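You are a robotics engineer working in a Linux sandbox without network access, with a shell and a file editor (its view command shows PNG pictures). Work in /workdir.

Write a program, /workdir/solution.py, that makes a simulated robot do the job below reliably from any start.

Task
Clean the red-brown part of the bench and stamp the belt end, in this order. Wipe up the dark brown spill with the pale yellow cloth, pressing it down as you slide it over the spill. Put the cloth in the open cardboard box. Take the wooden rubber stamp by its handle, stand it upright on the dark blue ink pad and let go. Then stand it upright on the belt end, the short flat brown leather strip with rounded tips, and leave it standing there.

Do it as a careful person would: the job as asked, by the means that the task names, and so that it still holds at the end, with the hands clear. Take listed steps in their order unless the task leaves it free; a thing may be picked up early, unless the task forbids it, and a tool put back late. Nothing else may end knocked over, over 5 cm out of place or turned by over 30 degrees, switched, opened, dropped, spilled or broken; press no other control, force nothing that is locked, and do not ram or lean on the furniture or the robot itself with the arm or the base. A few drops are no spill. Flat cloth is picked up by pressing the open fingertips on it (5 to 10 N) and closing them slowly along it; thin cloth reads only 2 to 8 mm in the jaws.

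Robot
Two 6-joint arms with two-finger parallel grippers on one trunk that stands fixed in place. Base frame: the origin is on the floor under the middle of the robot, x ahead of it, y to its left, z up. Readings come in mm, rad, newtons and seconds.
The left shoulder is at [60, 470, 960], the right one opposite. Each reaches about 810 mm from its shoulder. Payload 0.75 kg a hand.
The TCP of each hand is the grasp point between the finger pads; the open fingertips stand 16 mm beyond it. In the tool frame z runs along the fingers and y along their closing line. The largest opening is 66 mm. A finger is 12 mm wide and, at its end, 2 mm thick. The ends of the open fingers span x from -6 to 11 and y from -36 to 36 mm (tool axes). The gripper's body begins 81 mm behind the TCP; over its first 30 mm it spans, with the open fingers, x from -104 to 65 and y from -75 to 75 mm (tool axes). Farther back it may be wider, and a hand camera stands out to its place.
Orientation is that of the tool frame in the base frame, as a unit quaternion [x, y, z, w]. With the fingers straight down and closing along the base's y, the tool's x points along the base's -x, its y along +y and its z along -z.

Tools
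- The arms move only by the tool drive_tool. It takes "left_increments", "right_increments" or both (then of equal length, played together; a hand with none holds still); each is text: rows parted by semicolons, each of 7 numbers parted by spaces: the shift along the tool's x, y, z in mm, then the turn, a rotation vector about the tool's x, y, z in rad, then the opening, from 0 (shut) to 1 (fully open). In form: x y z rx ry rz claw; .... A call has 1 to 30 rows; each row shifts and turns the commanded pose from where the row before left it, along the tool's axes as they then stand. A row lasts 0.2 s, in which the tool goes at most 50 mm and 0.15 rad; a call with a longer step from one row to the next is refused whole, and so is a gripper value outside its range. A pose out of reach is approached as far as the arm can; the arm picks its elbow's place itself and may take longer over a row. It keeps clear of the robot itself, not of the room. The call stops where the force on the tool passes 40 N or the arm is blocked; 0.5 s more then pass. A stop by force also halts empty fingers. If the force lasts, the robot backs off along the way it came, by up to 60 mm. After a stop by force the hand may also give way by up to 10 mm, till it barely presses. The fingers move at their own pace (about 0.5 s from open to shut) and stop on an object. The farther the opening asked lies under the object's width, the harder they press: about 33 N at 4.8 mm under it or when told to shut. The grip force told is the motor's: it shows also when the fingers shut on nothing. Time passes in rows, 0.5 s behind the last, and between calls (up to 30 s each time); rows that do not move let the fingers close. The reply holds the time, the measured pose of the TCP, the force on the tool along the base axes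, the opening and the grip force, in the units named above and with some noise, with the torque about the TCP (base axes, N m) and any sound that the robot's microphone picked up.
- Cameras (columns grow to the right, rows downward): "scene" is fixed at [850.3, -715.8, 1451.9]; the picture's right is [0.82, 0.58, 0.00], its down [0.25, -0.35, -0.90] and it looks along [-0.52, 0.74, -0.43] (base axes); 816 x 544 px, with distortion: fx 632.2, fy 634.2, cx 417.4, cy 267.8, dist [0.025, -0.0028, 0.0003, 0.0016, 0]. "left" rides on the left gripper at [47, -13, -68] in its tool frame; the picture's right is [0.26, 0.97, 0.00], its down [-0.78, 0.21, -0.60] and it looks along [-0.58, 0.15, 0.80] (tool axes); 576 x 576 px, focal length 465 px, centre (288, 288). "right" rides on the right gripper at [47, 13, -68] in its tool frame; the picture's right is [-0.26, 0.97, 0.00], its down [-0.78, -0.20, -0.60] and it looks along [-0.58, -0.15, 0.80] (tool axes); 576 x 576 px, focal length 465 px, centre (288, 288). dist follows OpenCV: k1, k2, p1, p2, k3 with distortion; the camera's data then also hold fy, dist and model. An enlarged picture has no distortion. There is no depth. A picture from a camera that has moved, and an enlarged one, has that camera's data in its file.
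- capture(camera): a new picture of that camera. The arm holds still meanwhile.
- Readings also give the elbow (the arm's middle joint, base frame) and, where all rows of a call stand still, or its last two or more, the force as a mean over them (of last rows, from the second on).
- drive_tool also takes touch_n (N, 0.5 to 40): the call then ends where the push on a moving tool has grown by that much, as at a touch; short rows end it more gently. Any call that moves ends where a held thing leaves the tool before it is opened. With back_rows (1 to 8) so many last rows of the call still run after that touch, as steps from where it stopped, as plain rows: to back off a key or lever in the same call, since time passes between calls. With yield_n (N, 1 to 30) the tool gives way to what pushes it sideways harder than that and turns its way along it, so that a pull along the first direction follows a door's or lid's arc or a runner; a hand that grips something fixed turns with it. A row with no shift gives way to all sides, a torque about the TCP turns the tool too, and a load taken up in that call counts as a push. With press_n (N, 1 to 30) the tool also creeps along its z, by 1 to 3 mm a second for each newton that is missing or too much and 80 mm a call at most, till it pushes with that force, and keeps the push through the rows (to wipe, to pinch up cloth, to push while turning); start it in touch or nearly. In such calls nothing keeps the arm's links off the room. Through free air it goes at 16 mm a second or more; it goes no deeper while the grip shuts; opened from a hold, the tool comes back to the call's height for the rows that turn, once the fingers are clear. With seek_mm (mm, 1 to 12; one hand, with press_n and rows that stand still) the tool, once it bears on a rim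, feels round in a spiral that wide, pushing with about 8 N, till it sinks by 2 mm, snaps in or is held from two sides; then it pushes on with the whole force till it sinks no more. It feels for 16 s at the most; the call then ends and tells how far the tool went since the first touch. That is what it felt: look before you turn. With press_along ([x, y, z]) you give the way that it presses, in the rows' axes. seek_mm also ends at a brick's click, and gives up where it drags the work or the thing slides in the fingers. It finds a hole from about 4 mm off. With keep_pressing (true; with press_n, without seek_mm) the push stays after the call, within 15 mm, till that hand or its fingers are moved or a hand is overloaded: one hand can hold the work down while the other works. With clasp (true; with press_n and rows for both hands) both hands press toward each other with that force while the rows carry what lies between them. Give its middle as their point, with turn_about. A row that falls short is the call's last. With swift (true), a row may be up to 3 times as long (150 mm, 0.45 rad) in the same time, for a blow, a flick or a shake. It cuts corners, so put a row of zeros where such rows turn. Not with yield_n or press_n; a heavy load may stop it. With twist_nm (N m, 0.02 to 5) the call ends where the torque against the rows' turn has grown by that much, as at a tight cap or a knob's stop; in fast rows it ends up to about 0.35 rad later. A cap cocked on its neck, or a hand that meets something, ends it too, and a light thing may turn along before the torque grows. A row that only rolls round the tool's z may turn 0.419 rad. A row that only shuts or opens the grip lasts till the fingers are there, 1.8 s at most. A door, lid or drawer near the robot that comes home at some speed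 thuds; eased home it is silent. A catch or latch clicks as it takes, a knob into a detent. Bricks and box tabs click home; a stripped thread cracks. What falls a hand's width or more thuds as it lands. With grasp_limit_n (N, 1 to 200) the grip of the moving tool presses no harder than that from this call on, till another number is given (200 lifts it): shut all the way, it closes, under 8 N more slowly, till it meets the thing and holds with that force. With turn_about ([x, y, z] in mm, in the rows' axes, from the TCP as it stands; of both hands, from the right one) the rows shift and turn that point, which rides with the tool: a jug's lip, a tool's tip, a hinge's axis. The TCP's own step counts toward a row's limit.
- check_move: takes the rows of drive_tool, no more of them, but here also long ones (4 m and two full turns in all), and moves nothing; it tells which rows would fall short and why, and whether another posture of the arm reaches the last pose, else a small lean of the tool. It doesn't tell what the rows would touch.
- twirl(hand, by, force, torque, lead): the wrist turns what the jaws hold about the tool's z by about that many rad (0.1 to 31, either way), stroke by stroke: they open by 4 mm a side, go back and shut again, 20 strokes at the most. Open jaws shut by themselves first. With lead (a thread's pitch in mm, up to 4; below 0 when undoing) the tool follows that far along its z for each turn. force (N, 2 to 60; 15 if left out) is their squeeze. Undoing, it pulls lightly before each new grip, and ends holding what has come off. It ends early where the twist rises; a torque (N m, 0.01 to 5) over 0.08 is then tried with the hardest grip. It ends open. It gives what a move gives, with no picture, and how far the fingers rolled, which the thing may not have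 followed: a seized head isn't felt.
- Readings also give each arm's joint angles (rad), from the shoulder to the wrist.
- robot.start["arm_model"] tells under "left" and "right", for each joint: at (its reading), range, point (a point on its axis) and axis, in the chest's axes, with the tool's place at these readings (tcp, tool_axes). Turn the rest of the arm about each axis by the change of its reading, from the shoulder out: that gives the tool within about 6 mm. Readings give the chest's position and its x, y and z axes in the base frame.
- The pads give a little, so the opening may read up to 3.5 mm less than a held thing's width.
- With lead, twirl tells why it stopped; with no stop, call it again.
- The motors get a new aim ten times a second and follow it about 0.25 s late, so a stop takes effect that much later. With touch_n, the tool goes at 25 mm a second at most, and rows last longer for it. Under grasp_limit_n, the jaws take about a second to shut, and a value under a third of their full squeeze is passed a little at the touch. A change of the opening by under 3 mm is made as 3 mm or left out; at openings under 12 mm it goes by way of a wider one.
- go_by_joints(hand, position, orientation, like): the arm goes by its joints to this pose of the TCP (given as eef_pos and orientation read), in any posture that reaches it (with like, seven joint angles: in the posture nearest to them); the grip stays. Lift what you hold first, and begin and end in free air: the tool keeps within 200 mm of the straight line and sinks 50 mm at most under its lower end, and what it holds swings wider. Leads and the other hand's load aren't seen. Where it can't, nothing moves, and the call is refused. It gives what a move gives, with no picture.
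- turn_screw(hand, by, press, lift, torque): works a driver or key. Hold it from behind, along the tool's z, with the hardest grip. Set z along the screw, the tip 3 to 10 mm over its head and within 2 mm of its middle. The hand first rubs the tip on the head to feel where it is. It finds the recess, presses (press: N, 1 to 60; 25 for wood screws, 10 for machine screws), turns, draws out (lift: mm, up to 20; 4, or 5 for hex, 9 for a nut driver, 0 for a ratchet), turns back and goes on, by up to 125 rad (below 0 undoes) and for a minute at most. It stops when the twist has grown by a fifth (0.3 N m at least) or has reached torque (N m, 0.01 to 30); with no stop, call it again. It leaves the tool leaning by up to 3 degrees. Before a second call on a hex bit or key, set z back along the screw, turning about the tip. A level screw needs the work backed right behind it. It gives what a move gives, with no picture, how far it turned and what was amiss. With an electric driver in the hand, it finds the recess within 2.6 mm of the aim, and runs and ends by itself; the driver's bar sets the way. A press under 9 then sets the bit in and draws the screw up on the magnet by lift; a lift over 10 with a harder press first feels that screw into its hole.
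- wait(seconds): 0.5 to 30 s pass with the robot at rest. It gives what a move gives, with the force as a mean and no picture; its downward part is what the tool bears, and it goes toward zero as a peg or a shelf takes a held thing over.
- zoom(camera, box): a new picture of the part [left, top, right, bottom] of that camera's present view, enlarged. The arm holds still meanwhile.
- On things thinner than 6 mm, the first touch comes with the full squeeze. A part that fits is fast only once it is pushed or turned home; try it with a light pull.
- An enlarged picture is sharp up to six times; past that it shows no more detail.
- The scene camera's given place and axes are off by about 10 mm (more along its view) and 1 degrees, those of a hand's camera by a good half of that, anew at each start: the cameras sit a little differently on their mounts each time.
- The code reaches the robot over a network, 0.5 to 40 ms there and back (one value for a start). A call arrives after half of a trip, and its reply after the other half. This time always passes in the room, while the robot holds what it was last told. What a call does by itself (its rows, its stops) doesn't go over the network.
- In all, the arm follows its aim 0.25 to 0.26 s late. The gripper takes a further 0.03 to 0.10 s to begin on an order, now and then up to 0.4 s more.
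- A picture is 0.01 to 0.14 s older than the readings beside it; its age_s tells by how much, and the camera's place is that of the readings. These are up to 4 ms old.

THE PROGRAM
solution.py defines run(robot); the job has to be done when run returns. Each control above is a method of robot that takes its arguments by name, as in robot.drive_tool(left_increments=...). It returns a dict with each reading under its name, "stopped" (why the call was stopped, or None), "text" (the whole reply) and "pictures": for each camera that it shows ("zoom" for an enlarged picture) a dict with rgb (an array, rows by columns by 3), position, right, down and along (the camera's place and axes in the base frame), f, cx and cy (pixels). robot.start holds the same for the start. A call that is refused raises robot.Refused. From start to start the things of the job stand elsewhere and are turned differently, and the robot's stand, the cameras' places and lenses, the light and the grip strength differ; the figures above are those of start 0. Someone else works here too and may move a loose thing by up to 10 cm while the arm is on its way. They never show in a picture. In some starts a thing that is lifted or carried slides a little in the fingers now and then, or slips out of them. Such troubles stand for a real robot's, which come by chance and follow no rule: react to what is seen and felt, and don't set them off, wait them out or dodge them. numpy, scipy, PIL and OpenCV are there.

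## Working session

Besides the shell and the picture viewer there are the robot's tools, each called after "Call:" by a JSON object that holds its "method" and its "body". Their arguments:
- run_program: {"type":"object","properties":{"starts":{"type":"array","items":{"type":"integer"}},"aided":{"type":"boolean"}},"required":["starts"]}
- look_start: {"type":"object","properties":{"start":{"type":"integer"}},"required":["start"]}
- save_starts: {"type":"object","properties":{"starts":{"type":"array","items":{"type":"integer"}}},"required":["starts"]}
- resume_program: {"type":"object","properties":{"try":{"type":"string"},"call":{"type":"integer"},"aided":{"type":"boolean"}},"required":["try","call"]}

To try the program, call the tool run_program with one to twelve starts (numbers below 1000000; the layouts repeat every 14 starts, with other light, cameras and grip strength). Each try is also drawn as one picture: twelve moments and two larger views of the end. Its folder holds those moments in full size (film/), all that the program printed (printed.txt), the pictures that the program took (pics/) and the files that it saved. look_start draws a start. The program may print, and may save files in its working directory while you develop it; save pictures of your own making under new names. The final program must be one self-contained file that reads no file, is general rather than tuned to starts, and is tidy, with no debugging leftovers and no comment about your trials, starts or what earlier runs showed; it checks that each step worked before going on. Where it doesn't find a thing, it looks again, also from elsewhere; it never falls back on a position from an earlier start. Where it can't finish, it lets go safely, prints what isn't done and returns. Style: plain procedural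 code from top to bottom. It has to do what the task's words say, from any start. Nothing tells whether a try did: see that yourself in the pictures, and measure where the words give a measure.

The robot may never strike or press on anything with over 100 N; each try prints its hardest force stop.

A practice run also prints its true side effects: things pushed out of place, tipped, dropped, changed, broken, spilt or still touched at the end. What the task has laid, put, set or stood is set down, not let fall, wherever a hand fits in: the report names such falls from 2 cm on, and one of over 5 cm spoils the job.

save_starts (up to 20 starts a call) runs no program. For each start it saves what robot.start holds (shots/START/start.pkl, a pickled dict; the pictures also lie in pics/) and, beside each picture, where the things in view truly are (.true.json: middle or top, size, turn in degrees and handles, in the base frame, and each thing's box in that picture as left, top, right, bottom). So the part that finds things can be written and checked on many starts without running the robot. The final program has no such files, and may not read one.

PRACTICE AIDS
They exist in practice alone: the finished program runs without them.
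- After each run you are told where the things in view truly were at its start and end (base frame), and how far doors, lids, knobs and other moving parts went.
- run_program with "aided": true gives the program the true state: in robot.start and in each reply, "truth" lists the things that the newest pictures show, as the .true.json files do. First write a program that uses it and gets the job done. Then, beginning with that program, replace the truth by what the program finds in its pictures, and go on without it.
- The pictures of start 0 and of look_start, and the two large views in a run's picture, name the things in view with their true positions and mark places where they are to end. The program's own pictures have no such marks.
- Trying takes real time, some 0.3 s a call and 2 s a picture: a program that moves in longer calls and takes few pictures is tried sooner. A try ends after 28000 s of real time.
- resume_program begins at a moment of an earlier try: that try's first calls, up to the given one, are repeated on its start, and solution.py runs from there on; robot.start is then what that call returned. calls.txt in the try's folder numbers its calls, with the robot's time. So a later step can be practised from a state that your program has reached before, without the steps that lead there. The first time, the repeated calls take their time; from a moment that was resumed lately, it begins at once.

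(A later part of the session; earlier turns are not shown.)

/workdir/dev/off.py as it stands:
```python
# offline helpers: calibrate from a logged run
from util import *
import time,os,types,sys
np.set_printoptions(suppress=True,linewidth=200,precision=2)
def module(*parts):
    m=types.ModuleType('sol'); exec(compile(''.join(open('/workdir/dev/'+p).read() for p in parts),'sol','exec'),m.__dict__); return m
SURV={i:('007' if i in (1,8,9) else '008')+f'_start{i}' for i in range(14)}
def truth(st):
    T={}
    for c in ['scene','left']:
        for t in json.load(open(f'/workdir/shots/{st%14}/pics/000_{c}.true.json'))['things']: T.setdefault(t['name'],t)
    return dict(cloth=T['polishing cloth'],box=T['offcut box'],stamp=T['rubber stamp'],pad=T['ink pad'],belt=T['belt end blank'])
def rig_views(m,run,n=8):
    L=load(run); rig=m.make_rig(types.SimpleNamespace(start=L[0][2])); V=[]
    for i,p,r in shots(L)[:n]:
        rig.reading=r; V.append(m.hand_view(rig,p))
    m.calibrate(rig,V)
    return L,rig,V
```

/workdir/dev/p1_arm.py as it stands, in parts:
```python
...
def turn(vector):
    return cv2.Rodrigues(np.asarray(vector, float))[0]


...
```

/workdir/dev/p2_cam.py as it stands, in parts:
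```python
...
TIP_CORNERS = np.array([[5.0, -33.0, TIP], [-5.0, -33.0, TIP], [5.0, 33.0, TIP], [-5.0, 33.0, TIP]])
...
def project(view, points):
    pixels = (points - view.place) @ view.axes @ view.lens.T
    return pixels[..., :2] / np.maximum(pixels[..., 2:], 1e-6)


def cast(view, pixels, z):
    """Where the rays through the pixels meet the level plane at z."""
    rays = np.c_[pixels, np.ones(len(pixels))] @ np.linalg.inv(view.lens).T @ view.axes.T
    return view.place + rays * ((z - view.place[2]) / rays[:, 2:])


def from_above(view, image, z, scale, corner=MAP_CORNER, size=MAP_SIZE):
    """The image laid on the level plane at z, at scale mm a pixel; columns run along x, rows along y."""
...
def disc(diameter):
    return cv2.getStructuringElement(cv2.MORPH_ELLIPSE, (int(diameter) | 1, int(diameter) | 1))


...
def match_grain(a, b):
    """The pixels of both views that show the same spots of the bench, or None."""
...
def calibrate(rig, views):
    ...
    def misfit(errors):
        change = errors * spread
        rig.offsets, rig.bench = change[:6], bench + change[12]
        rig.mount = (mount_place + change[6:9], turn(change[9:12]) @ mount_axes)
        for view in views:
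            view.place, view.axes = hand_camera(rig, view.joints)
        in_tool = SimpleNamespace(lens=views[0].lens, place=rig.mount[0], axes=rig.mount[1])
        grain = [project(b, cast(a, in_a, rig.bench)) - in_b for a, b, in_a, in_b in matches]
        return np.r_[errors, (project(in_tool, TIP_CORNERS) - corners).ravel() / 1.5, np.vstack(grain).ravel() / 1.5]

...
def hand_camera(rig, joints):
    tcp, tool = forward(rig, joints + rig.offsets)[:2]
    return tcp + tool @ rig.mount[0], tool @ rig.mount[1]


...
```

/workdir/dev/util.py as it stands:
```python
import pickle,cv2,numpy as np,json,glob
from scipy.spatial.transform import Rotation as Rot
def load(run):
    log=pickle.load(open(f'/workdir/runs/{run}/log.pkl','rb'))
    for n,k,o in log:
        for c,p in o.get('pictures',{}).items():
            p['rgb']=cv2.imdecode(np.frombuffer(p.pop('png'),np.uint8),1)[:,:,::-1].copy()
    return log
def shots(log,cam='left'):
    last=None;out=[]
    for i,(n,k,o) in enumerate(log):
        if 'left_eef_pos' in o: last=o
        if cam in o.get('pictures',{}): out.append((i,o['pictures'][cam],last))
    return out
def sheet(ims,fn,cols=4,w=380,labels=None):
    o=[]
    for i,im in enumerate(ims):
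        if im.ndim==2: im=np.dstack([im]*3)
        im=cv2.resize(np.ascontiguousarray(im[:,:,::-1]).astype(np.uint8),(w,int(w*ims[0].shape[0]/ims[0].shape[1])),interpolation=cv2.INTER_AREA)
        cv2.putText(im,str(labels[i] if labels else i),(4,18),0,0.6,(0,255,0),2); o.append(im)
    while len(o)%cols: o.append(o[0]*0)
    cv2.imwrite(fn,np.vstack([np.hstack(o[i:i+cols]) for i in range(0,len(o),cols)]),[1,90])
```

```bash
cd /workdir/dev; cat > tipfit.py <<'EOF'
from off import *
from scipy.optimize import least_squares
src=open('p2_cam.py').read().replace('.ravel() / 1.5, np.vstack','.ravel() / 1e4, np.vstack'); open('tmp2.py','w').write(src)
m=module('p1_arm.py','tmp2.py'); D=[]
for s,run in list(SURV.items()):
    L,rig,V=rig_views(m,run); x,r,c,n=rig.dbg
    print(s,np.degrees(x[1:6]),x[6:9],np.degrees(x[9:12]),'bench %.1f'%rig.bench,'med %.2f'%(np.median(abs(r[21:]))*1.5),c.ravel().round())
    D.append((rig.mount,c,rig.bench,rig.given_mount,V[0].lens))
pickle.dump(D,open('tips.pkl','wb'))
EOF
python3 tipfit.py; cat > tipfit2.py <<'EOF'
from off import *
from scipy.optimize import least_squares
m=module('p1_arm.py','p2_cam.py'); D=pickle.load(open('tips.pkl','rb'))
def res(x):
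    T=x[:12].reshape(4,3); r=[]
    for i,(mt,c,b,g,K) in enumerate(D):
        e=x[12+2*i:14+2*i]; tool=m.turn([0,0,e[0]*0.01])
        v=types.SimpleNamespace(lens=K,place=tool@mt[0]+[0,0,e[1]],axes=tool@mt[1])
        r+=[(m.project(v,T)-c).ravel()/1.5,e/[1.5,1.5]]
    return np.concatenate(r+[(T-m.TIP_CORNERS).ravel()/20])
s=least_squares(res,np.r_[m.TIP_CORNERS.ravel(),np.zeros(28)],loss='soft_l1'); print(s.x[:12].reshape(4,3)); print(res(s.x)[:140].reshape(14,10).round(1))
EOF
python3 tipfit2.py
```

```text
0 [-0.04 -0.25  0.01  1.9  -1.87] [-0.7  -2.49  5.33] [ 0.82 -0.03  0.13] bench 888.1 med 0.23 [137. 178. 135. 226. 483. 257. 460. 296.]
1 [ 0.15 -0.66 -1.07  2.05 -3.58] [ 0.04  1.81 -1.9 ] [-0.   -0.44  0.09] bench 887.2 med 0.24 [122. 152. 121. 197. 444. 230. 424. 267.]
2 [-0.19  0.21 -1.84  1.24  0.91] [-4.76  4.72  9.66] [ 0.11  0.58 -0.09] bench 884.6 med 0.30 [ 84. 150.  85. 203. 454. 238. 432. 279.]
3 [ 0.23 -0.54 -1.72 -0.07  0.51] [3.05 1.52 0.8 ] [ 0.13 -0.21 -0.06] bench 885.3 med 0.22 [121. 172. 119. 216. 442. 248. 422. 284.]
4 [-0.04 -0.96  0.21 -1.51  2.36] [ 8.51  2.58 -9.46] [ 0.31 -0.12 -0.16] bench 890.0 med 0.31 [128. 180. 126. 219. 416. 250. 399. 283.]
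5 [ 0.31 -0.29 -1.92  2.33 -1.06] [-3.52 -4.25 -4.  ] [ 0.41 -0.26  0.12] bench 885.5 med 0.38 [164. 139. 159. 184. 482. 220. 459. 258.]
6 [ 0.46 -0.93  0.85  1.33  0.23] [ 4.91 -0.58  3.51] [ 0.16  0.16 -0.02] bench 886.2 med 0.31 [128. 197. 125. 240. 453. 273. 433. 308.]
7 [ 0.77 -1.91 -2.44  2.65  1.06] [ -2.24   5.21 -12.9 ] [-0.11  0.02 -0.11] bench 895.2 med 0.91 [116. 141. 115. 187. 440. 223. 420. 260.]
8 [ 0.15 -0.24  0.98  0.48 -0.1 ] [-3.54 -1.27  3.57] [0.43 0.2  0.04] bench 887.3 med 0.24 [131. 158. 128. 207. 480. 245. 456. 284.]
9 [-0.02 -2.42 -1.65  0.58  0.06] [  0.82   5.73 -12.87] [-0.15  0.37 -0.06] bench 905.6 med 0.80 [108. 170. 107. 215. 428. 246. 410. 281.]
10 [ 0.03 -0.54  4.29 -1.53  2.25] [-5.23 -5.14  2.11] [-0.27  0.68 -0.03] bench 888.1 med 0.26 [150. 156. 146. 204. 488. 238. 464. 277.]
11 [-0.1  -0.58  0.57 -0.22  1.95] [-5.24  2.04  0.31] [-0.27 -0.21 -0.1 ] bench 888.5 med 0.28 [116. 132. 114. 182. 454. 218. 432. 258.]
12 [ 0.25 -1.45  0.92 -0.41 -1.2 ] [-2.73 -1.8   2.4 ] [-0.46 -0.01  0.1 ] bench 890.0 med 0.35 [132. 157. 129. 204. 468. 239. 447. 276.]
13 [-0.03 -1.52  0.53 -0.73 -2.29] [-6.32 -0.53 -7.86] [0.07 0.75 0.13] bench 895.9 med 0.87 [139. 133. 137. 183. 478. 215. 455. 255.]
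[[  4.29 -34.81  23.12]
 [ -6.55 -34.74  23.57]
 [  7.3   34.67  16.58]
 [ -3.01  35.04  17.28]]
[[ 0.7  1.   0.9  0.1 -1.2  0.8 -1.   0.1  1.2  0. ]
 [ 2.3  0.3  1.8  0.4  0.1  0.3  0.2  0.3 -0.3 -1.2]
 [ 6.2  0.3  5.9 -0.3  1.5  0.5  1.   0.4 -0.  -1.7]
 [ 1.5  0.3  1.9  0.3 -0.3  0.7  0.1  0.3  0.2 -1.5]
 [ 2.5 -0.3  2.5  0.1  3.2  0.5  3.4  0.1  0.  -0.4]
 [-1.7  0.5 -1.5  0.7 -4.2  0.5 -3.5 -0.6 -0.6 -1.4]
 [-1.5 -0.  -0.9  0.  -0.8 -0.1 -0.9 -0.1  0.6 -0.1]
 [-8.6 -0.3 -8.4  0.5 -7.  -0.8 -6.6 -0.3 -0.3  6.6]
 [-0.4  0.4 -0.4  0.1 -1.  -0.4 -0.9  0.1 -0.2  0.8]
 [-9.3 -3.  -8.  -1.4  1.5 -1.9  0.8 -0.   0.8  9.6]
 [ 0.2 -0.5 -0.  -0.3  1.1 -0.1  1.3 -0.2 -0.2  0. ]
 [-0.4 -0.6 -0.2 -0.6  2.2 -0.2  1.7 -0.4 -0.5  0.1]
 [ 1.2 -0.5  1.   0.1  2.1 -0.3  1.   0.4 -0.3 -0.1]
 [-1.2  0.7 -1.8 -0.2 -6.6 -0.2 -5.8 -0.2  0.1  3.4]]
```

```bash
cd /workdir/dev; cat > pv.py <<'EOF'
from off import *
from scipy.optimize import least_squares
m=module('p1_arm.py','tmp2.py')
for s in (7,9,13,5,4,0):
    L,rig,V=rig_views(m,SURV[s])
    M=[(i,j,m.match_grain(a,b)) for i,a in enumerate(V) for j,b in enumerate(V[:i])]; M=[(i,j,*p) for i,j,p in M if p]
    sp=np.r_[np.radians([0.01,0.7,0.7,2,2,3]),5,5,5,np.radians([0.7,0.7,0.7]),2,np.tile(np.radians([.1,.1,.1,.1,.1,.1]),8)]
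    g=rig.given_mount
    def res(e):
        c=e*sp; rig.mount=(g[0]+c[6:9],m.turn(c[9:12])@g[1])
        for k,v in enumerate(V):
            rig.offsets=c[:6]+c[13+6*k:19+6*k]; v.place,v.axes=m.hand_camera(rig,v.joints)
        return np.r_[e[:13],np.sign(e[13:])*np.sqrt(np.log1p(e[13:]**2)*2),np.vstack([m.project(V[j],m.cast(V[i],a,885+c[12]))-b for i,j,a,b in M]).ravel()/1.0]
    f=least_squares(res,np.zeros(len(sp))+1e-3,loss='soft_l1',max_nfev=40); c=f.x*sp
    print(s,np.degrees(c[1:6]),c[6:9],c[12].round(1),'med',np.median(abs(f.fun[61:])).round(2))
    for k,(i,p,r) in enumerate(shots(L)[:8]): print('   ',k,np.degrees(c[13+6*k:19+6*k]),p['age_s'],V[k].joints)
EOF
python3 pv.py
```

```text
7 [ 0.13 -1.35 -2.45  2.19  1.24] [-2.47  2.77  0.66] 1.0 med 0.19
    0 [ 0.27 -0.03  0.01  0.   -0.06 -0.02] 0.089 [ 0.65 -0.08  1.39 -0.    1.84  0.65]
    1 [ 0.13 -0.04  0.01  0.04  0.05  0.02] 0.075 [ 0.49 -0.13  1.34  0.    1.96  0.01]
    2 [-0.01  0.07 -0.01 -0.03  0.01 -0.06] 0.1 [ 0.92 -0.16  1.39 -0.    1.9   0.18]
    3 [ 0.03 -0.16  0.03  0.1   0.2   0.06] 0.093 [ 0.83  0.3   0.92 -0.    1.92 -0.17]
    4 [ 0.01 -0.    0.01 -0.04  0.51 -0.41] 0.085 [ 0.79  0.31  1.07  0.    1.35 -0.  ]
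    5 [-0.03  0.07 -0.01 -0.01 -0.03  0.03] 0.086 [ 0.61  0.31  1.01  0.01  1.82 -0.87]
    6 [-0.12 -0.02 -0.04  0.   -0.07 -0.58] 0.076 [ 0.31  0.37  0.85  0.01  2.01 -0.01]
    7 [-0.39  0.04 -0.   -0.    0.04 -0.99] 0.102 [0.52 0.18 1.27 0.01 1.72 0.6 ]
9 [-0.23 -0.88 -1.44 -0.25 -0.01] [2.08 3.49 0.85] 2.9 med 0.13
    0 [ 0.06 -0.06  0.    0.   -0.03 -0.06] 0.118 [ 0.63 -0.2   1.52 -0.    1.84  0.63]
    1 [ 0.07  0.    0.03 -0.    0.05  0.26] 0.11 [ 0.49 -0.17  1.35 -0.    1.95  0.  ]
    2 [-0.01 -0.   -0.01  0.05  0.03 -0.02] 0.109 [ 0.91 -0.16  1.39 -0.    1.89  0.18]
    3 [ 0.03 -0.44  0.54  0.02  0.01  0.03] 0.108 [ 0.82  0.3   0.92 -0.    1.92 -0.17]
    4 [-0.01 -0.03 -0.    0.01  0.63 -0.4 ] 0.106 [ 0.79  0.31  1.08 -0.    1.35 -0.  ]
    5 [-0.11  0.11 -0.01 -0.01 -0.05  0.04] 0.115 [ 0.61  0.31  1.01  0.01  1.82 -0.87]
    6 [-0.04  0.02  0.01 -0.07 -0.01 -0.63] 0.115 [ 0.31  0.38  0.84  0.01  2.01 -0.01]
    7 [-0.36  0.02 -0.04 -0.02 -0.   -0.89] 0.114 [0.52 0.18 1.28 0.   1.72 0.6 ]
13 [-0.04 -1.32  0.65 -1.14 -1.95] [-7.91 -3.29  5.36] 0.1 med 0.22
    0 [ 0.37 -0.   -0.01 -0.03 -0.07 -0.  ] 0.094 [ 0.86  0.02  1.28 -0.    1.86  0.85]
    1 [0.76 0.06 0.06 0.01 0.03 0.78] 0.114 [ 0.48 -0.14  1.34  0.    1.95 -0.  ]
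    2 [ 0.06  0.02  0.    0.05  0.02 -0.02] 0.094 [ 0.91 -0.16  1.4  -0.    1.9   0.17]
    3 [-0.   -0.09  0.02  0.15  0.21  0.01] 0.098 [ 0.82  0.29  0.93 -0.    1.91 -0.17]
    4 [-0.02  0.   -0.   -0.05  0.61 -0.6 ] 0.111 [ 0.78  0.3   1.07  0.01  1.35 -0.01]
    5 [-0.01  0.01 -0.03 -0.01 -0.04  0.02] 0.083 [ 0.61  0.31  1.02  0.    1.81 -0.87]
    6 [-0.   -0.04 -0.06 -0.01 -0.04 -0.77] 0.101 [ 0.31  0.37  0.85  0.01  2.01 -0.01]
    7 [-0.22  0.01  0.01  0.01  0.03 -0.88] 0.113 [0.52 0.17 1.28 0.01 1.72 0.6 ]
5 [ 0.25 -0.19 -2.11  2.22 -1.07] [-4.53 -5.05 -2.3 ] -0.9 med 0.2
    0 [ 0.07  0.01  0.02 -0.   -0.    0.02] 0.046 [ 0.85 -0.03  1.33  0.    1.85  0.85]
    1 [ 0.15  0.05 -0.01  0.01 -0.06  0.12] 0.042 [ 0.49 -0.14  1.35  0.01  1.96  0.  ]
    2 [-0.01  0.03  0.02 -0.02  0.03 -0.01] 0.021 [ 0.91 -0.16  1.4  -0.    1.9   0.17]
    3 [-0.   -0.04  0.02  0.02  0.08  0.02] 0.033 [ 0.82  0.29  0.94  0.    1.91 -0.17]
    4 [ 0.01 -0.02 -0.01  0.01  0.21 -0.03] 0.046 [ 0.79  0.3   1.09  0.    1.34 -0.01]
    5 [-0.03  0.   -0.01 -0.01 -0.03  0.02] 0.027 [ 0.61  0.3   1.02  0.01  1.81 -0.87]
    6 [-0.03 -0.04 -0.03  0.01 -0.02 -0.15] 0.043 [ 0.31  0.37  0.86  0.01  2.   -0.  ]
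    7 [-0.01  0.01  0.01 -0.02  0.   -0.03] 0.021 [0.52 0.18 1.28 0.01 1.72 0.61]
4 [ 0.26 -1.06  0.46 -1.54  2.29] [ 8.29  2.13 -7.52] 0.8 med 0.21
    0 [ 0.01 -0.03  0.01 -0.01  0.02  0.01] 0.026 [ 0.5  -0.15  1.47 -0.    1.84  0.5 ]
    1 [-0.05  0.02  0.02  0.01  0.01  0.03] 0.037 [ 0.49 -0.15  1.34 -0.    1.96  0.  ]
    2 [-0.03 -0.01 -0.01  0.    0.01  0.02] 0.041 [ 0.91 -0.15  1.38 -0.01  1.9   0.18]
    3 [ 0.01 -0.01 -0.01  0.03 -0.01  0.05] 0.046 [ 0.83  0.29  0.95 -0.01  1.9  -0.17]
    4 [ 0.03 -0.05  0.   -0.01  0.09 -0.03] 0.05 [ 0.79  0.29  1.07 -0.    1.35 -0.  ]
    5 [-0.04  0.02 -0.01 -0.02 -0.03  0.01] 0.021 [ 0.61  0.31  1.    0.    1.81 -0.87]
    6 [ 0.03  0.05  0.01  0.01 -0.05 -0.14] 0.036 [ 0.32  0.37  0.86 -0.    1.99 -0.  ]
    7 [ 0.02  0.01 -0.03 -0.01 -0.   -0.08] 0.05 [0.52 0.18 1.27 0.   1.72 0.61]
0 [-0.04 -0.28  0.05  1.89 -1.92] [-1.2  -2.69  6.72] 1.5 med 0.12
    0 [ 0.02 -0.02 -0.    0.01 -0.    0.01] 0.031 [ 0.85 -0.04  1.34 -0.    1.85  0.85]
    1 [ 0.01  0.   -0.01  0.02 -0.01  0.03] 0.031 [ 0.49 -0.14  1.34  0.    1.96  0.  ]
    2 [-0.02 -0.02  0.01 -0.01  0.    0.01] 0.034 [ 0.9  -0.16  1.4   0.    1.89  0.17]
    3 [-0.01 -0.01 -0.02  0.01 -0.01  0.06] 0.037 [ 0.82  0.29  0.93  0.    1.91 -0.17]
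    4 [ 0.01  0.02  0.03  0.02  0.01 -0.06] 0.05 [ 0.79  0.3   1.07 -0.    1.35  0.  ]
    5 [-0.    0.01 -0.01  0.   -0.01  0.01] 0.021 [ 0.61  0.31  1.02  0.01  1.81 -0.87]
    6 [ 0.02 -0.02  0.01 -0.06  0.01 -0.07] 0.05 [ 0.31  0.37  0.85  0.01  2.   -0.01]
    7 [-0.04  0.04 -0.02 -0.01  0.   -0.17] 0.053 [0.51 0.17 1.28 0.01 1.71 0.6 ]
```

```bash
cd /workdir/dev
cat > tipfit2.py <<'EOF'
from off import *
from scipy.optimize import least_squares
m=module('p1_arm.py','p2_cam.py'); D=pickle.load(open('tips.pkl','rb')); D=[D[i] for i in (0,1,3,4,6,8,10,11,12)]
def tips(x): return np.array([[x[0]+x[1],-x[2],x[3]],[x[0]-x[1],-x[2],x[3]],[x[0]+x[1],x[2],x[3]],[x[0]-x[1],x[2],x[3]]])+[0,x[4],0]
def res(x):
    T=tips(x); r=[]
    for i,(mt,c,b,g,K) in enumerate(D):
        e=x[5+2*i:7+2*i]; tool=m.turn([0,0,e[0]*0.01])
        v=types.SimpleNamespace(lens=K,place=tool@mt[0]+[0,0,e[1]],axes=tool@mt[1])
        r+=[(m.project(v,T)-c).ravel()/1.5,e/[3,1.5]]
    return np.concatenate(r)
s=least_squares(res,np.r_[0,5,33,16,0,np.zeros(18)],loss='soft_l1'); print(s.x[:5]); print(res(s.x).reshape(9,10).round(1))
EOF
python3 tipfit2.py
python3 -c "
from off import *
m=module('p1_arm.py','tmp2.py'); ims=[]; C={}
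for s,run in SURV.items():
    L,rig,V=rig_views(m,run); C[s]=(rig.__dict__|{'robot':None},V)
    O=np.array([m.from_above(v,v.rgb*(1-cv2.dilate(rig.fingers,m.disc(9)))[...,None],rig.bench,1.0) for v in V]).astype(np.float32)
    O[O[...,0]<8]=np.nan
    ims.append(np.nan_to_num(np.nanmedian(O,0))[90:760,60:700].astype(np.uint8))
pickle.dump(C,open('cal.pkl','wb'))
sheet(ims,'a.jpg',cols=5,w=340)
" 2>/dev/null
```

```text
[ 0.15  5.18 35.64 21.09  1.27]
[[ 0.3  1.  -0.2  0.3 -2.   0.4 -1.7 -0.3  0.5  0.2]
 [ 1.9  0.2  0.8  0.3  0.2  0.3  0.2  0.3 -0.2 -1. ]
 [ 1.1  0.3  0.7  0.3 -0.1  0.5  0.2  0.1  0.  -1.3]
 [ 2.2 -0.3  1.6  0.1  4.   0.5  3.9  0.1 -0.1 -0.2]
 [-2.   0.  -2.2  0.2 -1.  -0.3 -1.3 -0.3  0.   0.2]
 [-0.8  0.3 -1.5  0.1 -2.  -0.4 -1.6 -0.1 -0.1  1. ]
 [ 0.  -0.3 -0.7 -0.1 -0.1 -0.   0.4 -0.2 -0.   0.3]
 [-0.9 -0.9 -1.2 -1.   1.6 -0.2  1.5 -0.6 -0.2  0.2]
 [ 0.9 -0.5  0.2  0.1  1.2 -0.3  0.4  0.3 -0.1  0.1]]
```

View /workdir/dev/a.jpg

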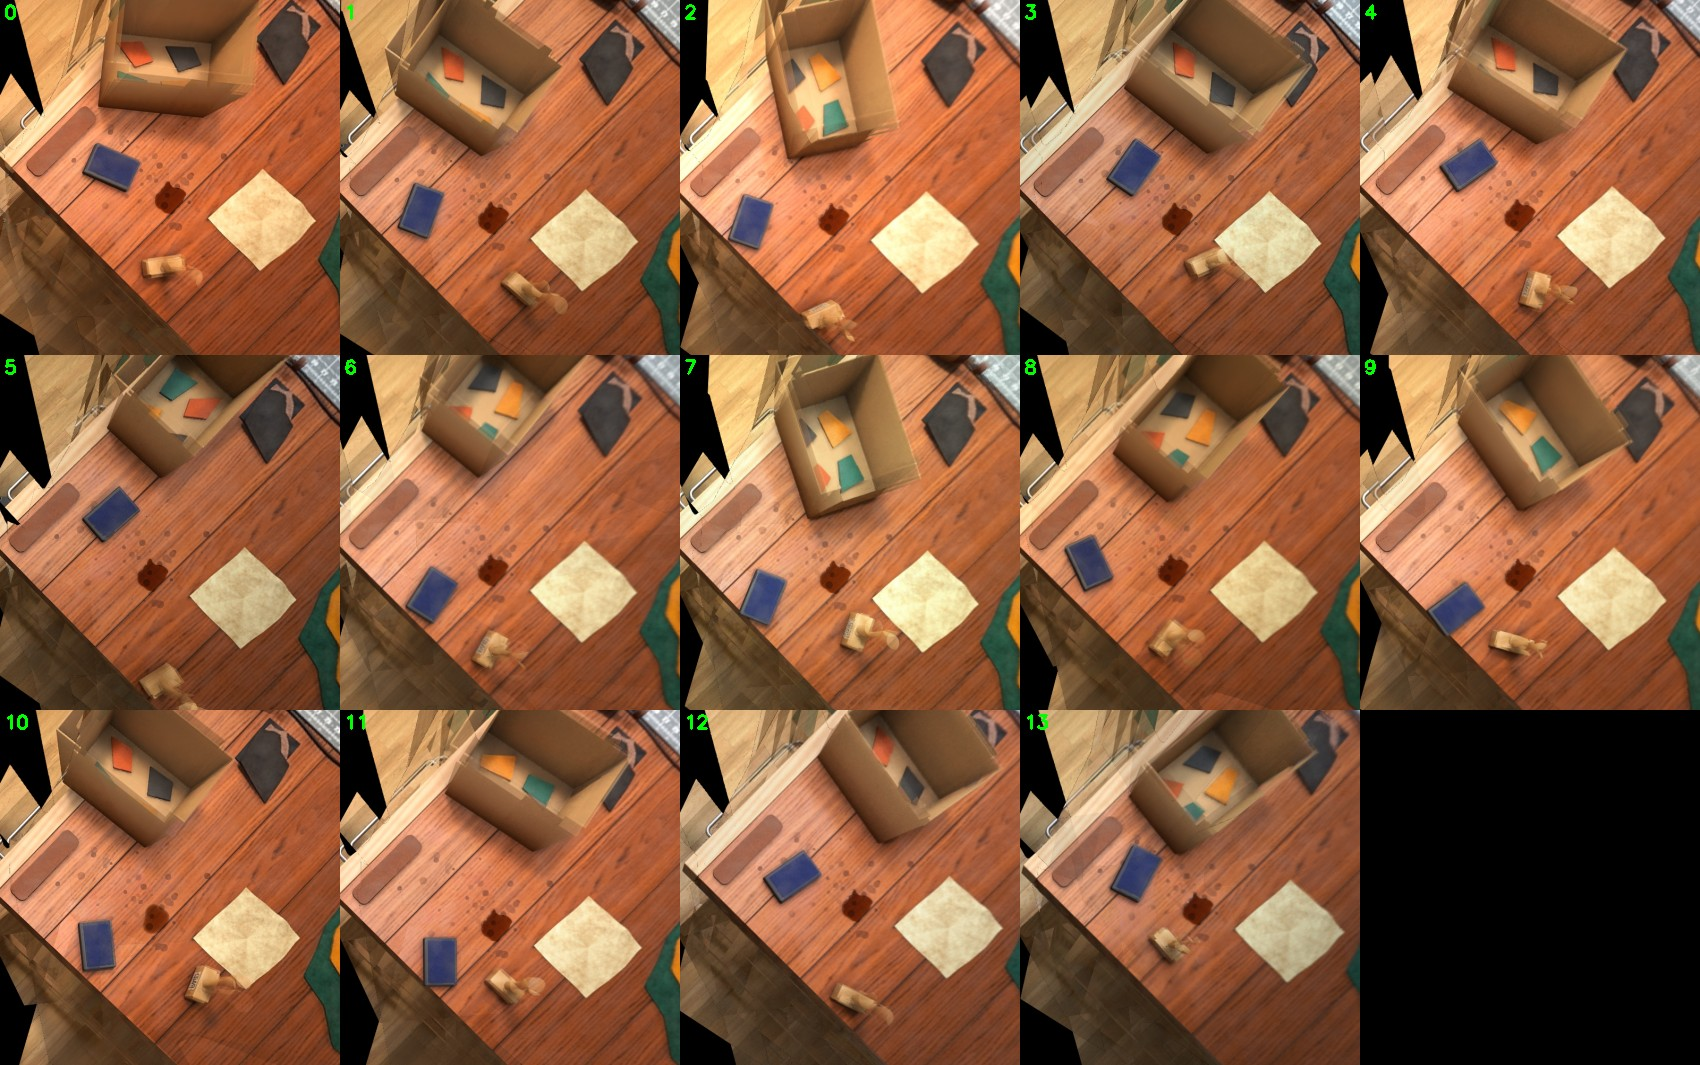

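```bash
cd /workdir; ls; ls dev; cat dev/p1_arm.py
```

```text
dev
pics
runs
shots
solution.py
start0
a.jpg
a.png
b.jpg
ba.py
ba_003_start0.pkl
ba_003_start1.pkl
base.py
cal.pkl
exp1.py
exp2.py
exp3.py
exp4.py
kin.py
logwrap.py
off.py
ov0.jpg
ov12.jpg
ov16.jpg
ov4.jpg
ov8.jpg
p1_arm.py
p2_cam.py
par.py
par_003_start0.pkl
par_003_start1.pkl
pv.py
tipfit.py
tipfit2.py
tips.pkl
tmp2.py
tmpk.py
util.py
"""Wipe up the spill, put the cloth in the box, ink the stamp and stand it on the belt end.

The left arm does the job. It first looks the bench over, and the wood grain and its own fingertips
in those pictures tell it the errors of its joints, of its camera's mount and of the bench's height.
All poses below are in the base frame with these errors taken out; lengths are in mm, angles in rad.
"""
from types import SimpleNamespace

import cv2
import numpy as np
from scipy.optimize import least_squares
from scipy.spatial.distance import cdist
from scipy.spatial.transform import Rotation

UP = np.array([0.0, 0.0, 1.0])

# The arm.
JOINTS = [0, 1, 3, 4, 5, 6]                 # the six of the seven readings that move
OPENING = 66.0
TIP = 16.0                                  # from the TCP to the fingertips
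HAND = 200.0                                # from the wrist to the TCP
STRETCH = 592.0                             # the most that is asked from the shoulder to the wrist
ELBOW_BENT = 0.3                            # the elbow joint stays above this
SAG = np.array([0.0, -0.020, -0.004, 0.0, -0.003, 0.0])           # a joint's aim less its angle
FRICTION = np.array([0.003, 0.017, 0.007, 0.004, 0.004, 0.003])   # how far a joint trails its aim


class GiveUp(Exception):
    """A step can't be finished."""


def turn(vector):
    return cv2.Rodrigues(np.asarray(vector, float))[0]


def turn_between(a, b):
    """The rotation vector, in base axes, that turns the axes a into the axes b."""
    return Rotation.from_matrix(b @ a.T).as_rotvec()


def heading(angle):
    return np.array([np.cos(angle), np.sin(angle), 0.0])


def wrap(angle, period):
    return (angle + period / 2) % period - period / 2


# ---------------------------------------------------------------- the arm

def make_rig(robot):
    """All that the program knows about the robot and the bench."""
    model, chest = robot.start["arm_model"]["left"], np.array(robot.start["chest position"])
    axes = np.array(model["axis"])[JOINTS]
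    points = np.array(model["point"])[JOINTS] + chest
    rig = SimpleNamespace(
        robot=robot, reading=robot.start, claw=1.0, trail=np.zeros(6), offsets=np.zeros(6),
        home=np.array(model["at"])[JOINTS], limits=np.array(model["range"])[JOINTS],
        axes=axes / np.linalg.norm(axes, axis=1, keepdims=True), points=points, shoulder=points[1],
        home_tcp=np.array(model["tcp"]) + chest,
        home_axes=Rotation.from_matrix(np.array(model["tool_axes"]).T).as_matrix(),
        bench=BENCH_GUESS, fingers=None, things={})
    place, axes = camera_of(robot.start["pictures"]["left"])
    tcp, tool = forward(rig, read_joints(rig))[:2]
    rig.mount = rig.given_mount = (tool.T @ (place - tcp), tool.T @ axes)
    return rig


def forward(rig, joints):
    """The TCP, the tool's axes and the Jacobian at these joint angles."""
    rotation, shift, axes, points = np.eye(3), np.zeros(3), [], []
    for axis, point, angle in zip(rig.axes, rig.points, joints - rig.home):
        axes.append(rotation @ axis)
        points.append(rotation @ point + shift)
        step = turn(axis * angle)
        shift = shift + rotation @ (point - step @ point)
        rotation = rotation @ step
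    tcp, axes = rotation @ rig.home_tcp + shift, np.array(axes)
    return tcp, rotation @ rig.home_axes, np.vstack([np.cross(axes, tcp - np.array(points)).T, axes.T])


def inverse(rig, tcp, tool, joints):
    """The joint angles near the given ones that reach the pose, or come nearest to it."""
    joints = np.array(joints, float)
    for _ in range(40):
        at, axes, jacobian = forward(rig, joints)
        step = np.linalg.lstsq(jacobian, np.r_[tcp - at, turn_between(axes, tool)], rcond=None)[0]
        joints += step * min(1.0, 0.3 / (np.abs(step).max() + 1e-12))
        joints[2] = max(joints[2], ELBOW_BENT)
        if np.abs(step).max() < 1e-5:
            break
    return joints


def read_joints(rig):
    """The motors' angles, from the pose reading, which has more digits than theirs."""
    reading = rig.reading
    tool = Rotation.from_quat(reading["left_orientation"]).as_matrix()
    return inverse(rig, np.array(reading["left_eef_pos"]), tool, np.array(reading["left_joint angles"])[JOINTS])


def hand_pose(rig):
    return forward(rig, read_joints(rig) + rig.offsets)[:2]


def bearing(rig, point):
    return np.arctan2(point[1] - rig.shoulder[1], point[0] - rig.shoulder[0])


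def tool_axes(rig, point, lean=0.0, roll=0.0):
    """Fingers down at the point, leaning away from the shoulder and rolled about themselves."""
    return turn(UP * bearing(rig, point)) @ turn([0, np.pi - lean, 0]) @ turn([0, 0, roll])


def in_reach(rig, tcp, tool):
    return np.linalg.norm(tcp - HAND * tool[:, 2] - rig.shoulder) <= STRETCH


def least_lean(rig, tcp):
    for lean in np.radians(np.arange(0, 80)):
        if in_reach(rig, tcp, tool_axes(rig, tcp, lean)):
            return lean
    raise GiveUp("a place is out of reach")


def drive(rig, rows, **options):
    """Plays rows of shift, turn and opening; returns why they were stopped, or None."""
    for first in range(0, len(rows), 30):
        text = "; ".join(" ".join(f"{value:.5f}" for value in row) for row in rows[first:first + 30])
        rig.reading = rig.robot.drive_tool(left_increments=text, **options)
        rig.claw = rows[first:first + 30][-1][6]
        if rig.reading["stopped"]:
            return rig.reading["stopped"]
    return None


def follow(rig, poses, step=30.0, **options):
    """Moves straight from pose to pose, aiming each joint ahead by as much as it trails."""
    start = joints = read_joints(rig)
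    trail = rig.trail.copy()
    aims = [forward(rig, joints + SAG + trail)[:2]]
    at, axes = hand_pose(rig)
    for tcp, tool in poses:
        rotation = turn_between(axes, tool)
        count = int(np.ceil(max(np.linalg.norm(tcp - at) / step, np.linalg.norm(rotation) / 0.1, 1e-3)))
        for part in np.arange(1, count + 1) / count:
            ahead = inverse(rig, at + part * (tcp - at), turn(part * rotation) @ axes,
                            joints + rig.offsets) - rig.offsets
            friction = FRICTION * [1, np.linalg.norm((at + part * (tcp - at) - rig.shoulder)[:2]) / 440, 1, 1, 1, 1]
            trail = np.clip(trail + 12 * (ahead - joints), -friction, friction)
            joints = ahead
            aims.append(forward(rig, joints + SAG + trail)[:2])
        at, axes = tcp, tool
    rows = []
    for (a, a_axes), (b, b_axes) in zip(aims, aims[1:]):
        shift, rotation = a_axes.T @ (b - a), a_axes.T @ turn_between(a_axes, b_axes)
        count = int(max(np.linalg.norm(shift) / 48, np.linalg.norm(rotation) / 0.14)) + 1
        for k in range(count):
            rows.append([*turn(-rotation * k / count) @ shift / count, *rotation / count, rig.claw])
    stopped = drive(rig, rows, **options)
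    reached = read_joints(rig)
    short = np.where(np.abs(reached - start) < 0.002, joints - reached, 0.0)
    rig.trail = np.clip(trail + (0 if stopped else short), -friction, friction)
    return stopped


def move(rig, tcp, tool, within=3.0, step=30.0):
    """Moves through free air and corrects until the hand is that near; returns whether it is."""
    for _ in range(6):
        stopped = follow(rig, [(tcp, tool)], step)
        at, axes = hand_pose(rig)
        if np.linalg.norm(tcp - at) <= within and np.linalg.norm(turn_between(axes, tool)) < 0.012 * within:
            return True
        if stopped:
            return False
        step = min(step, 8.0)
    return False
```

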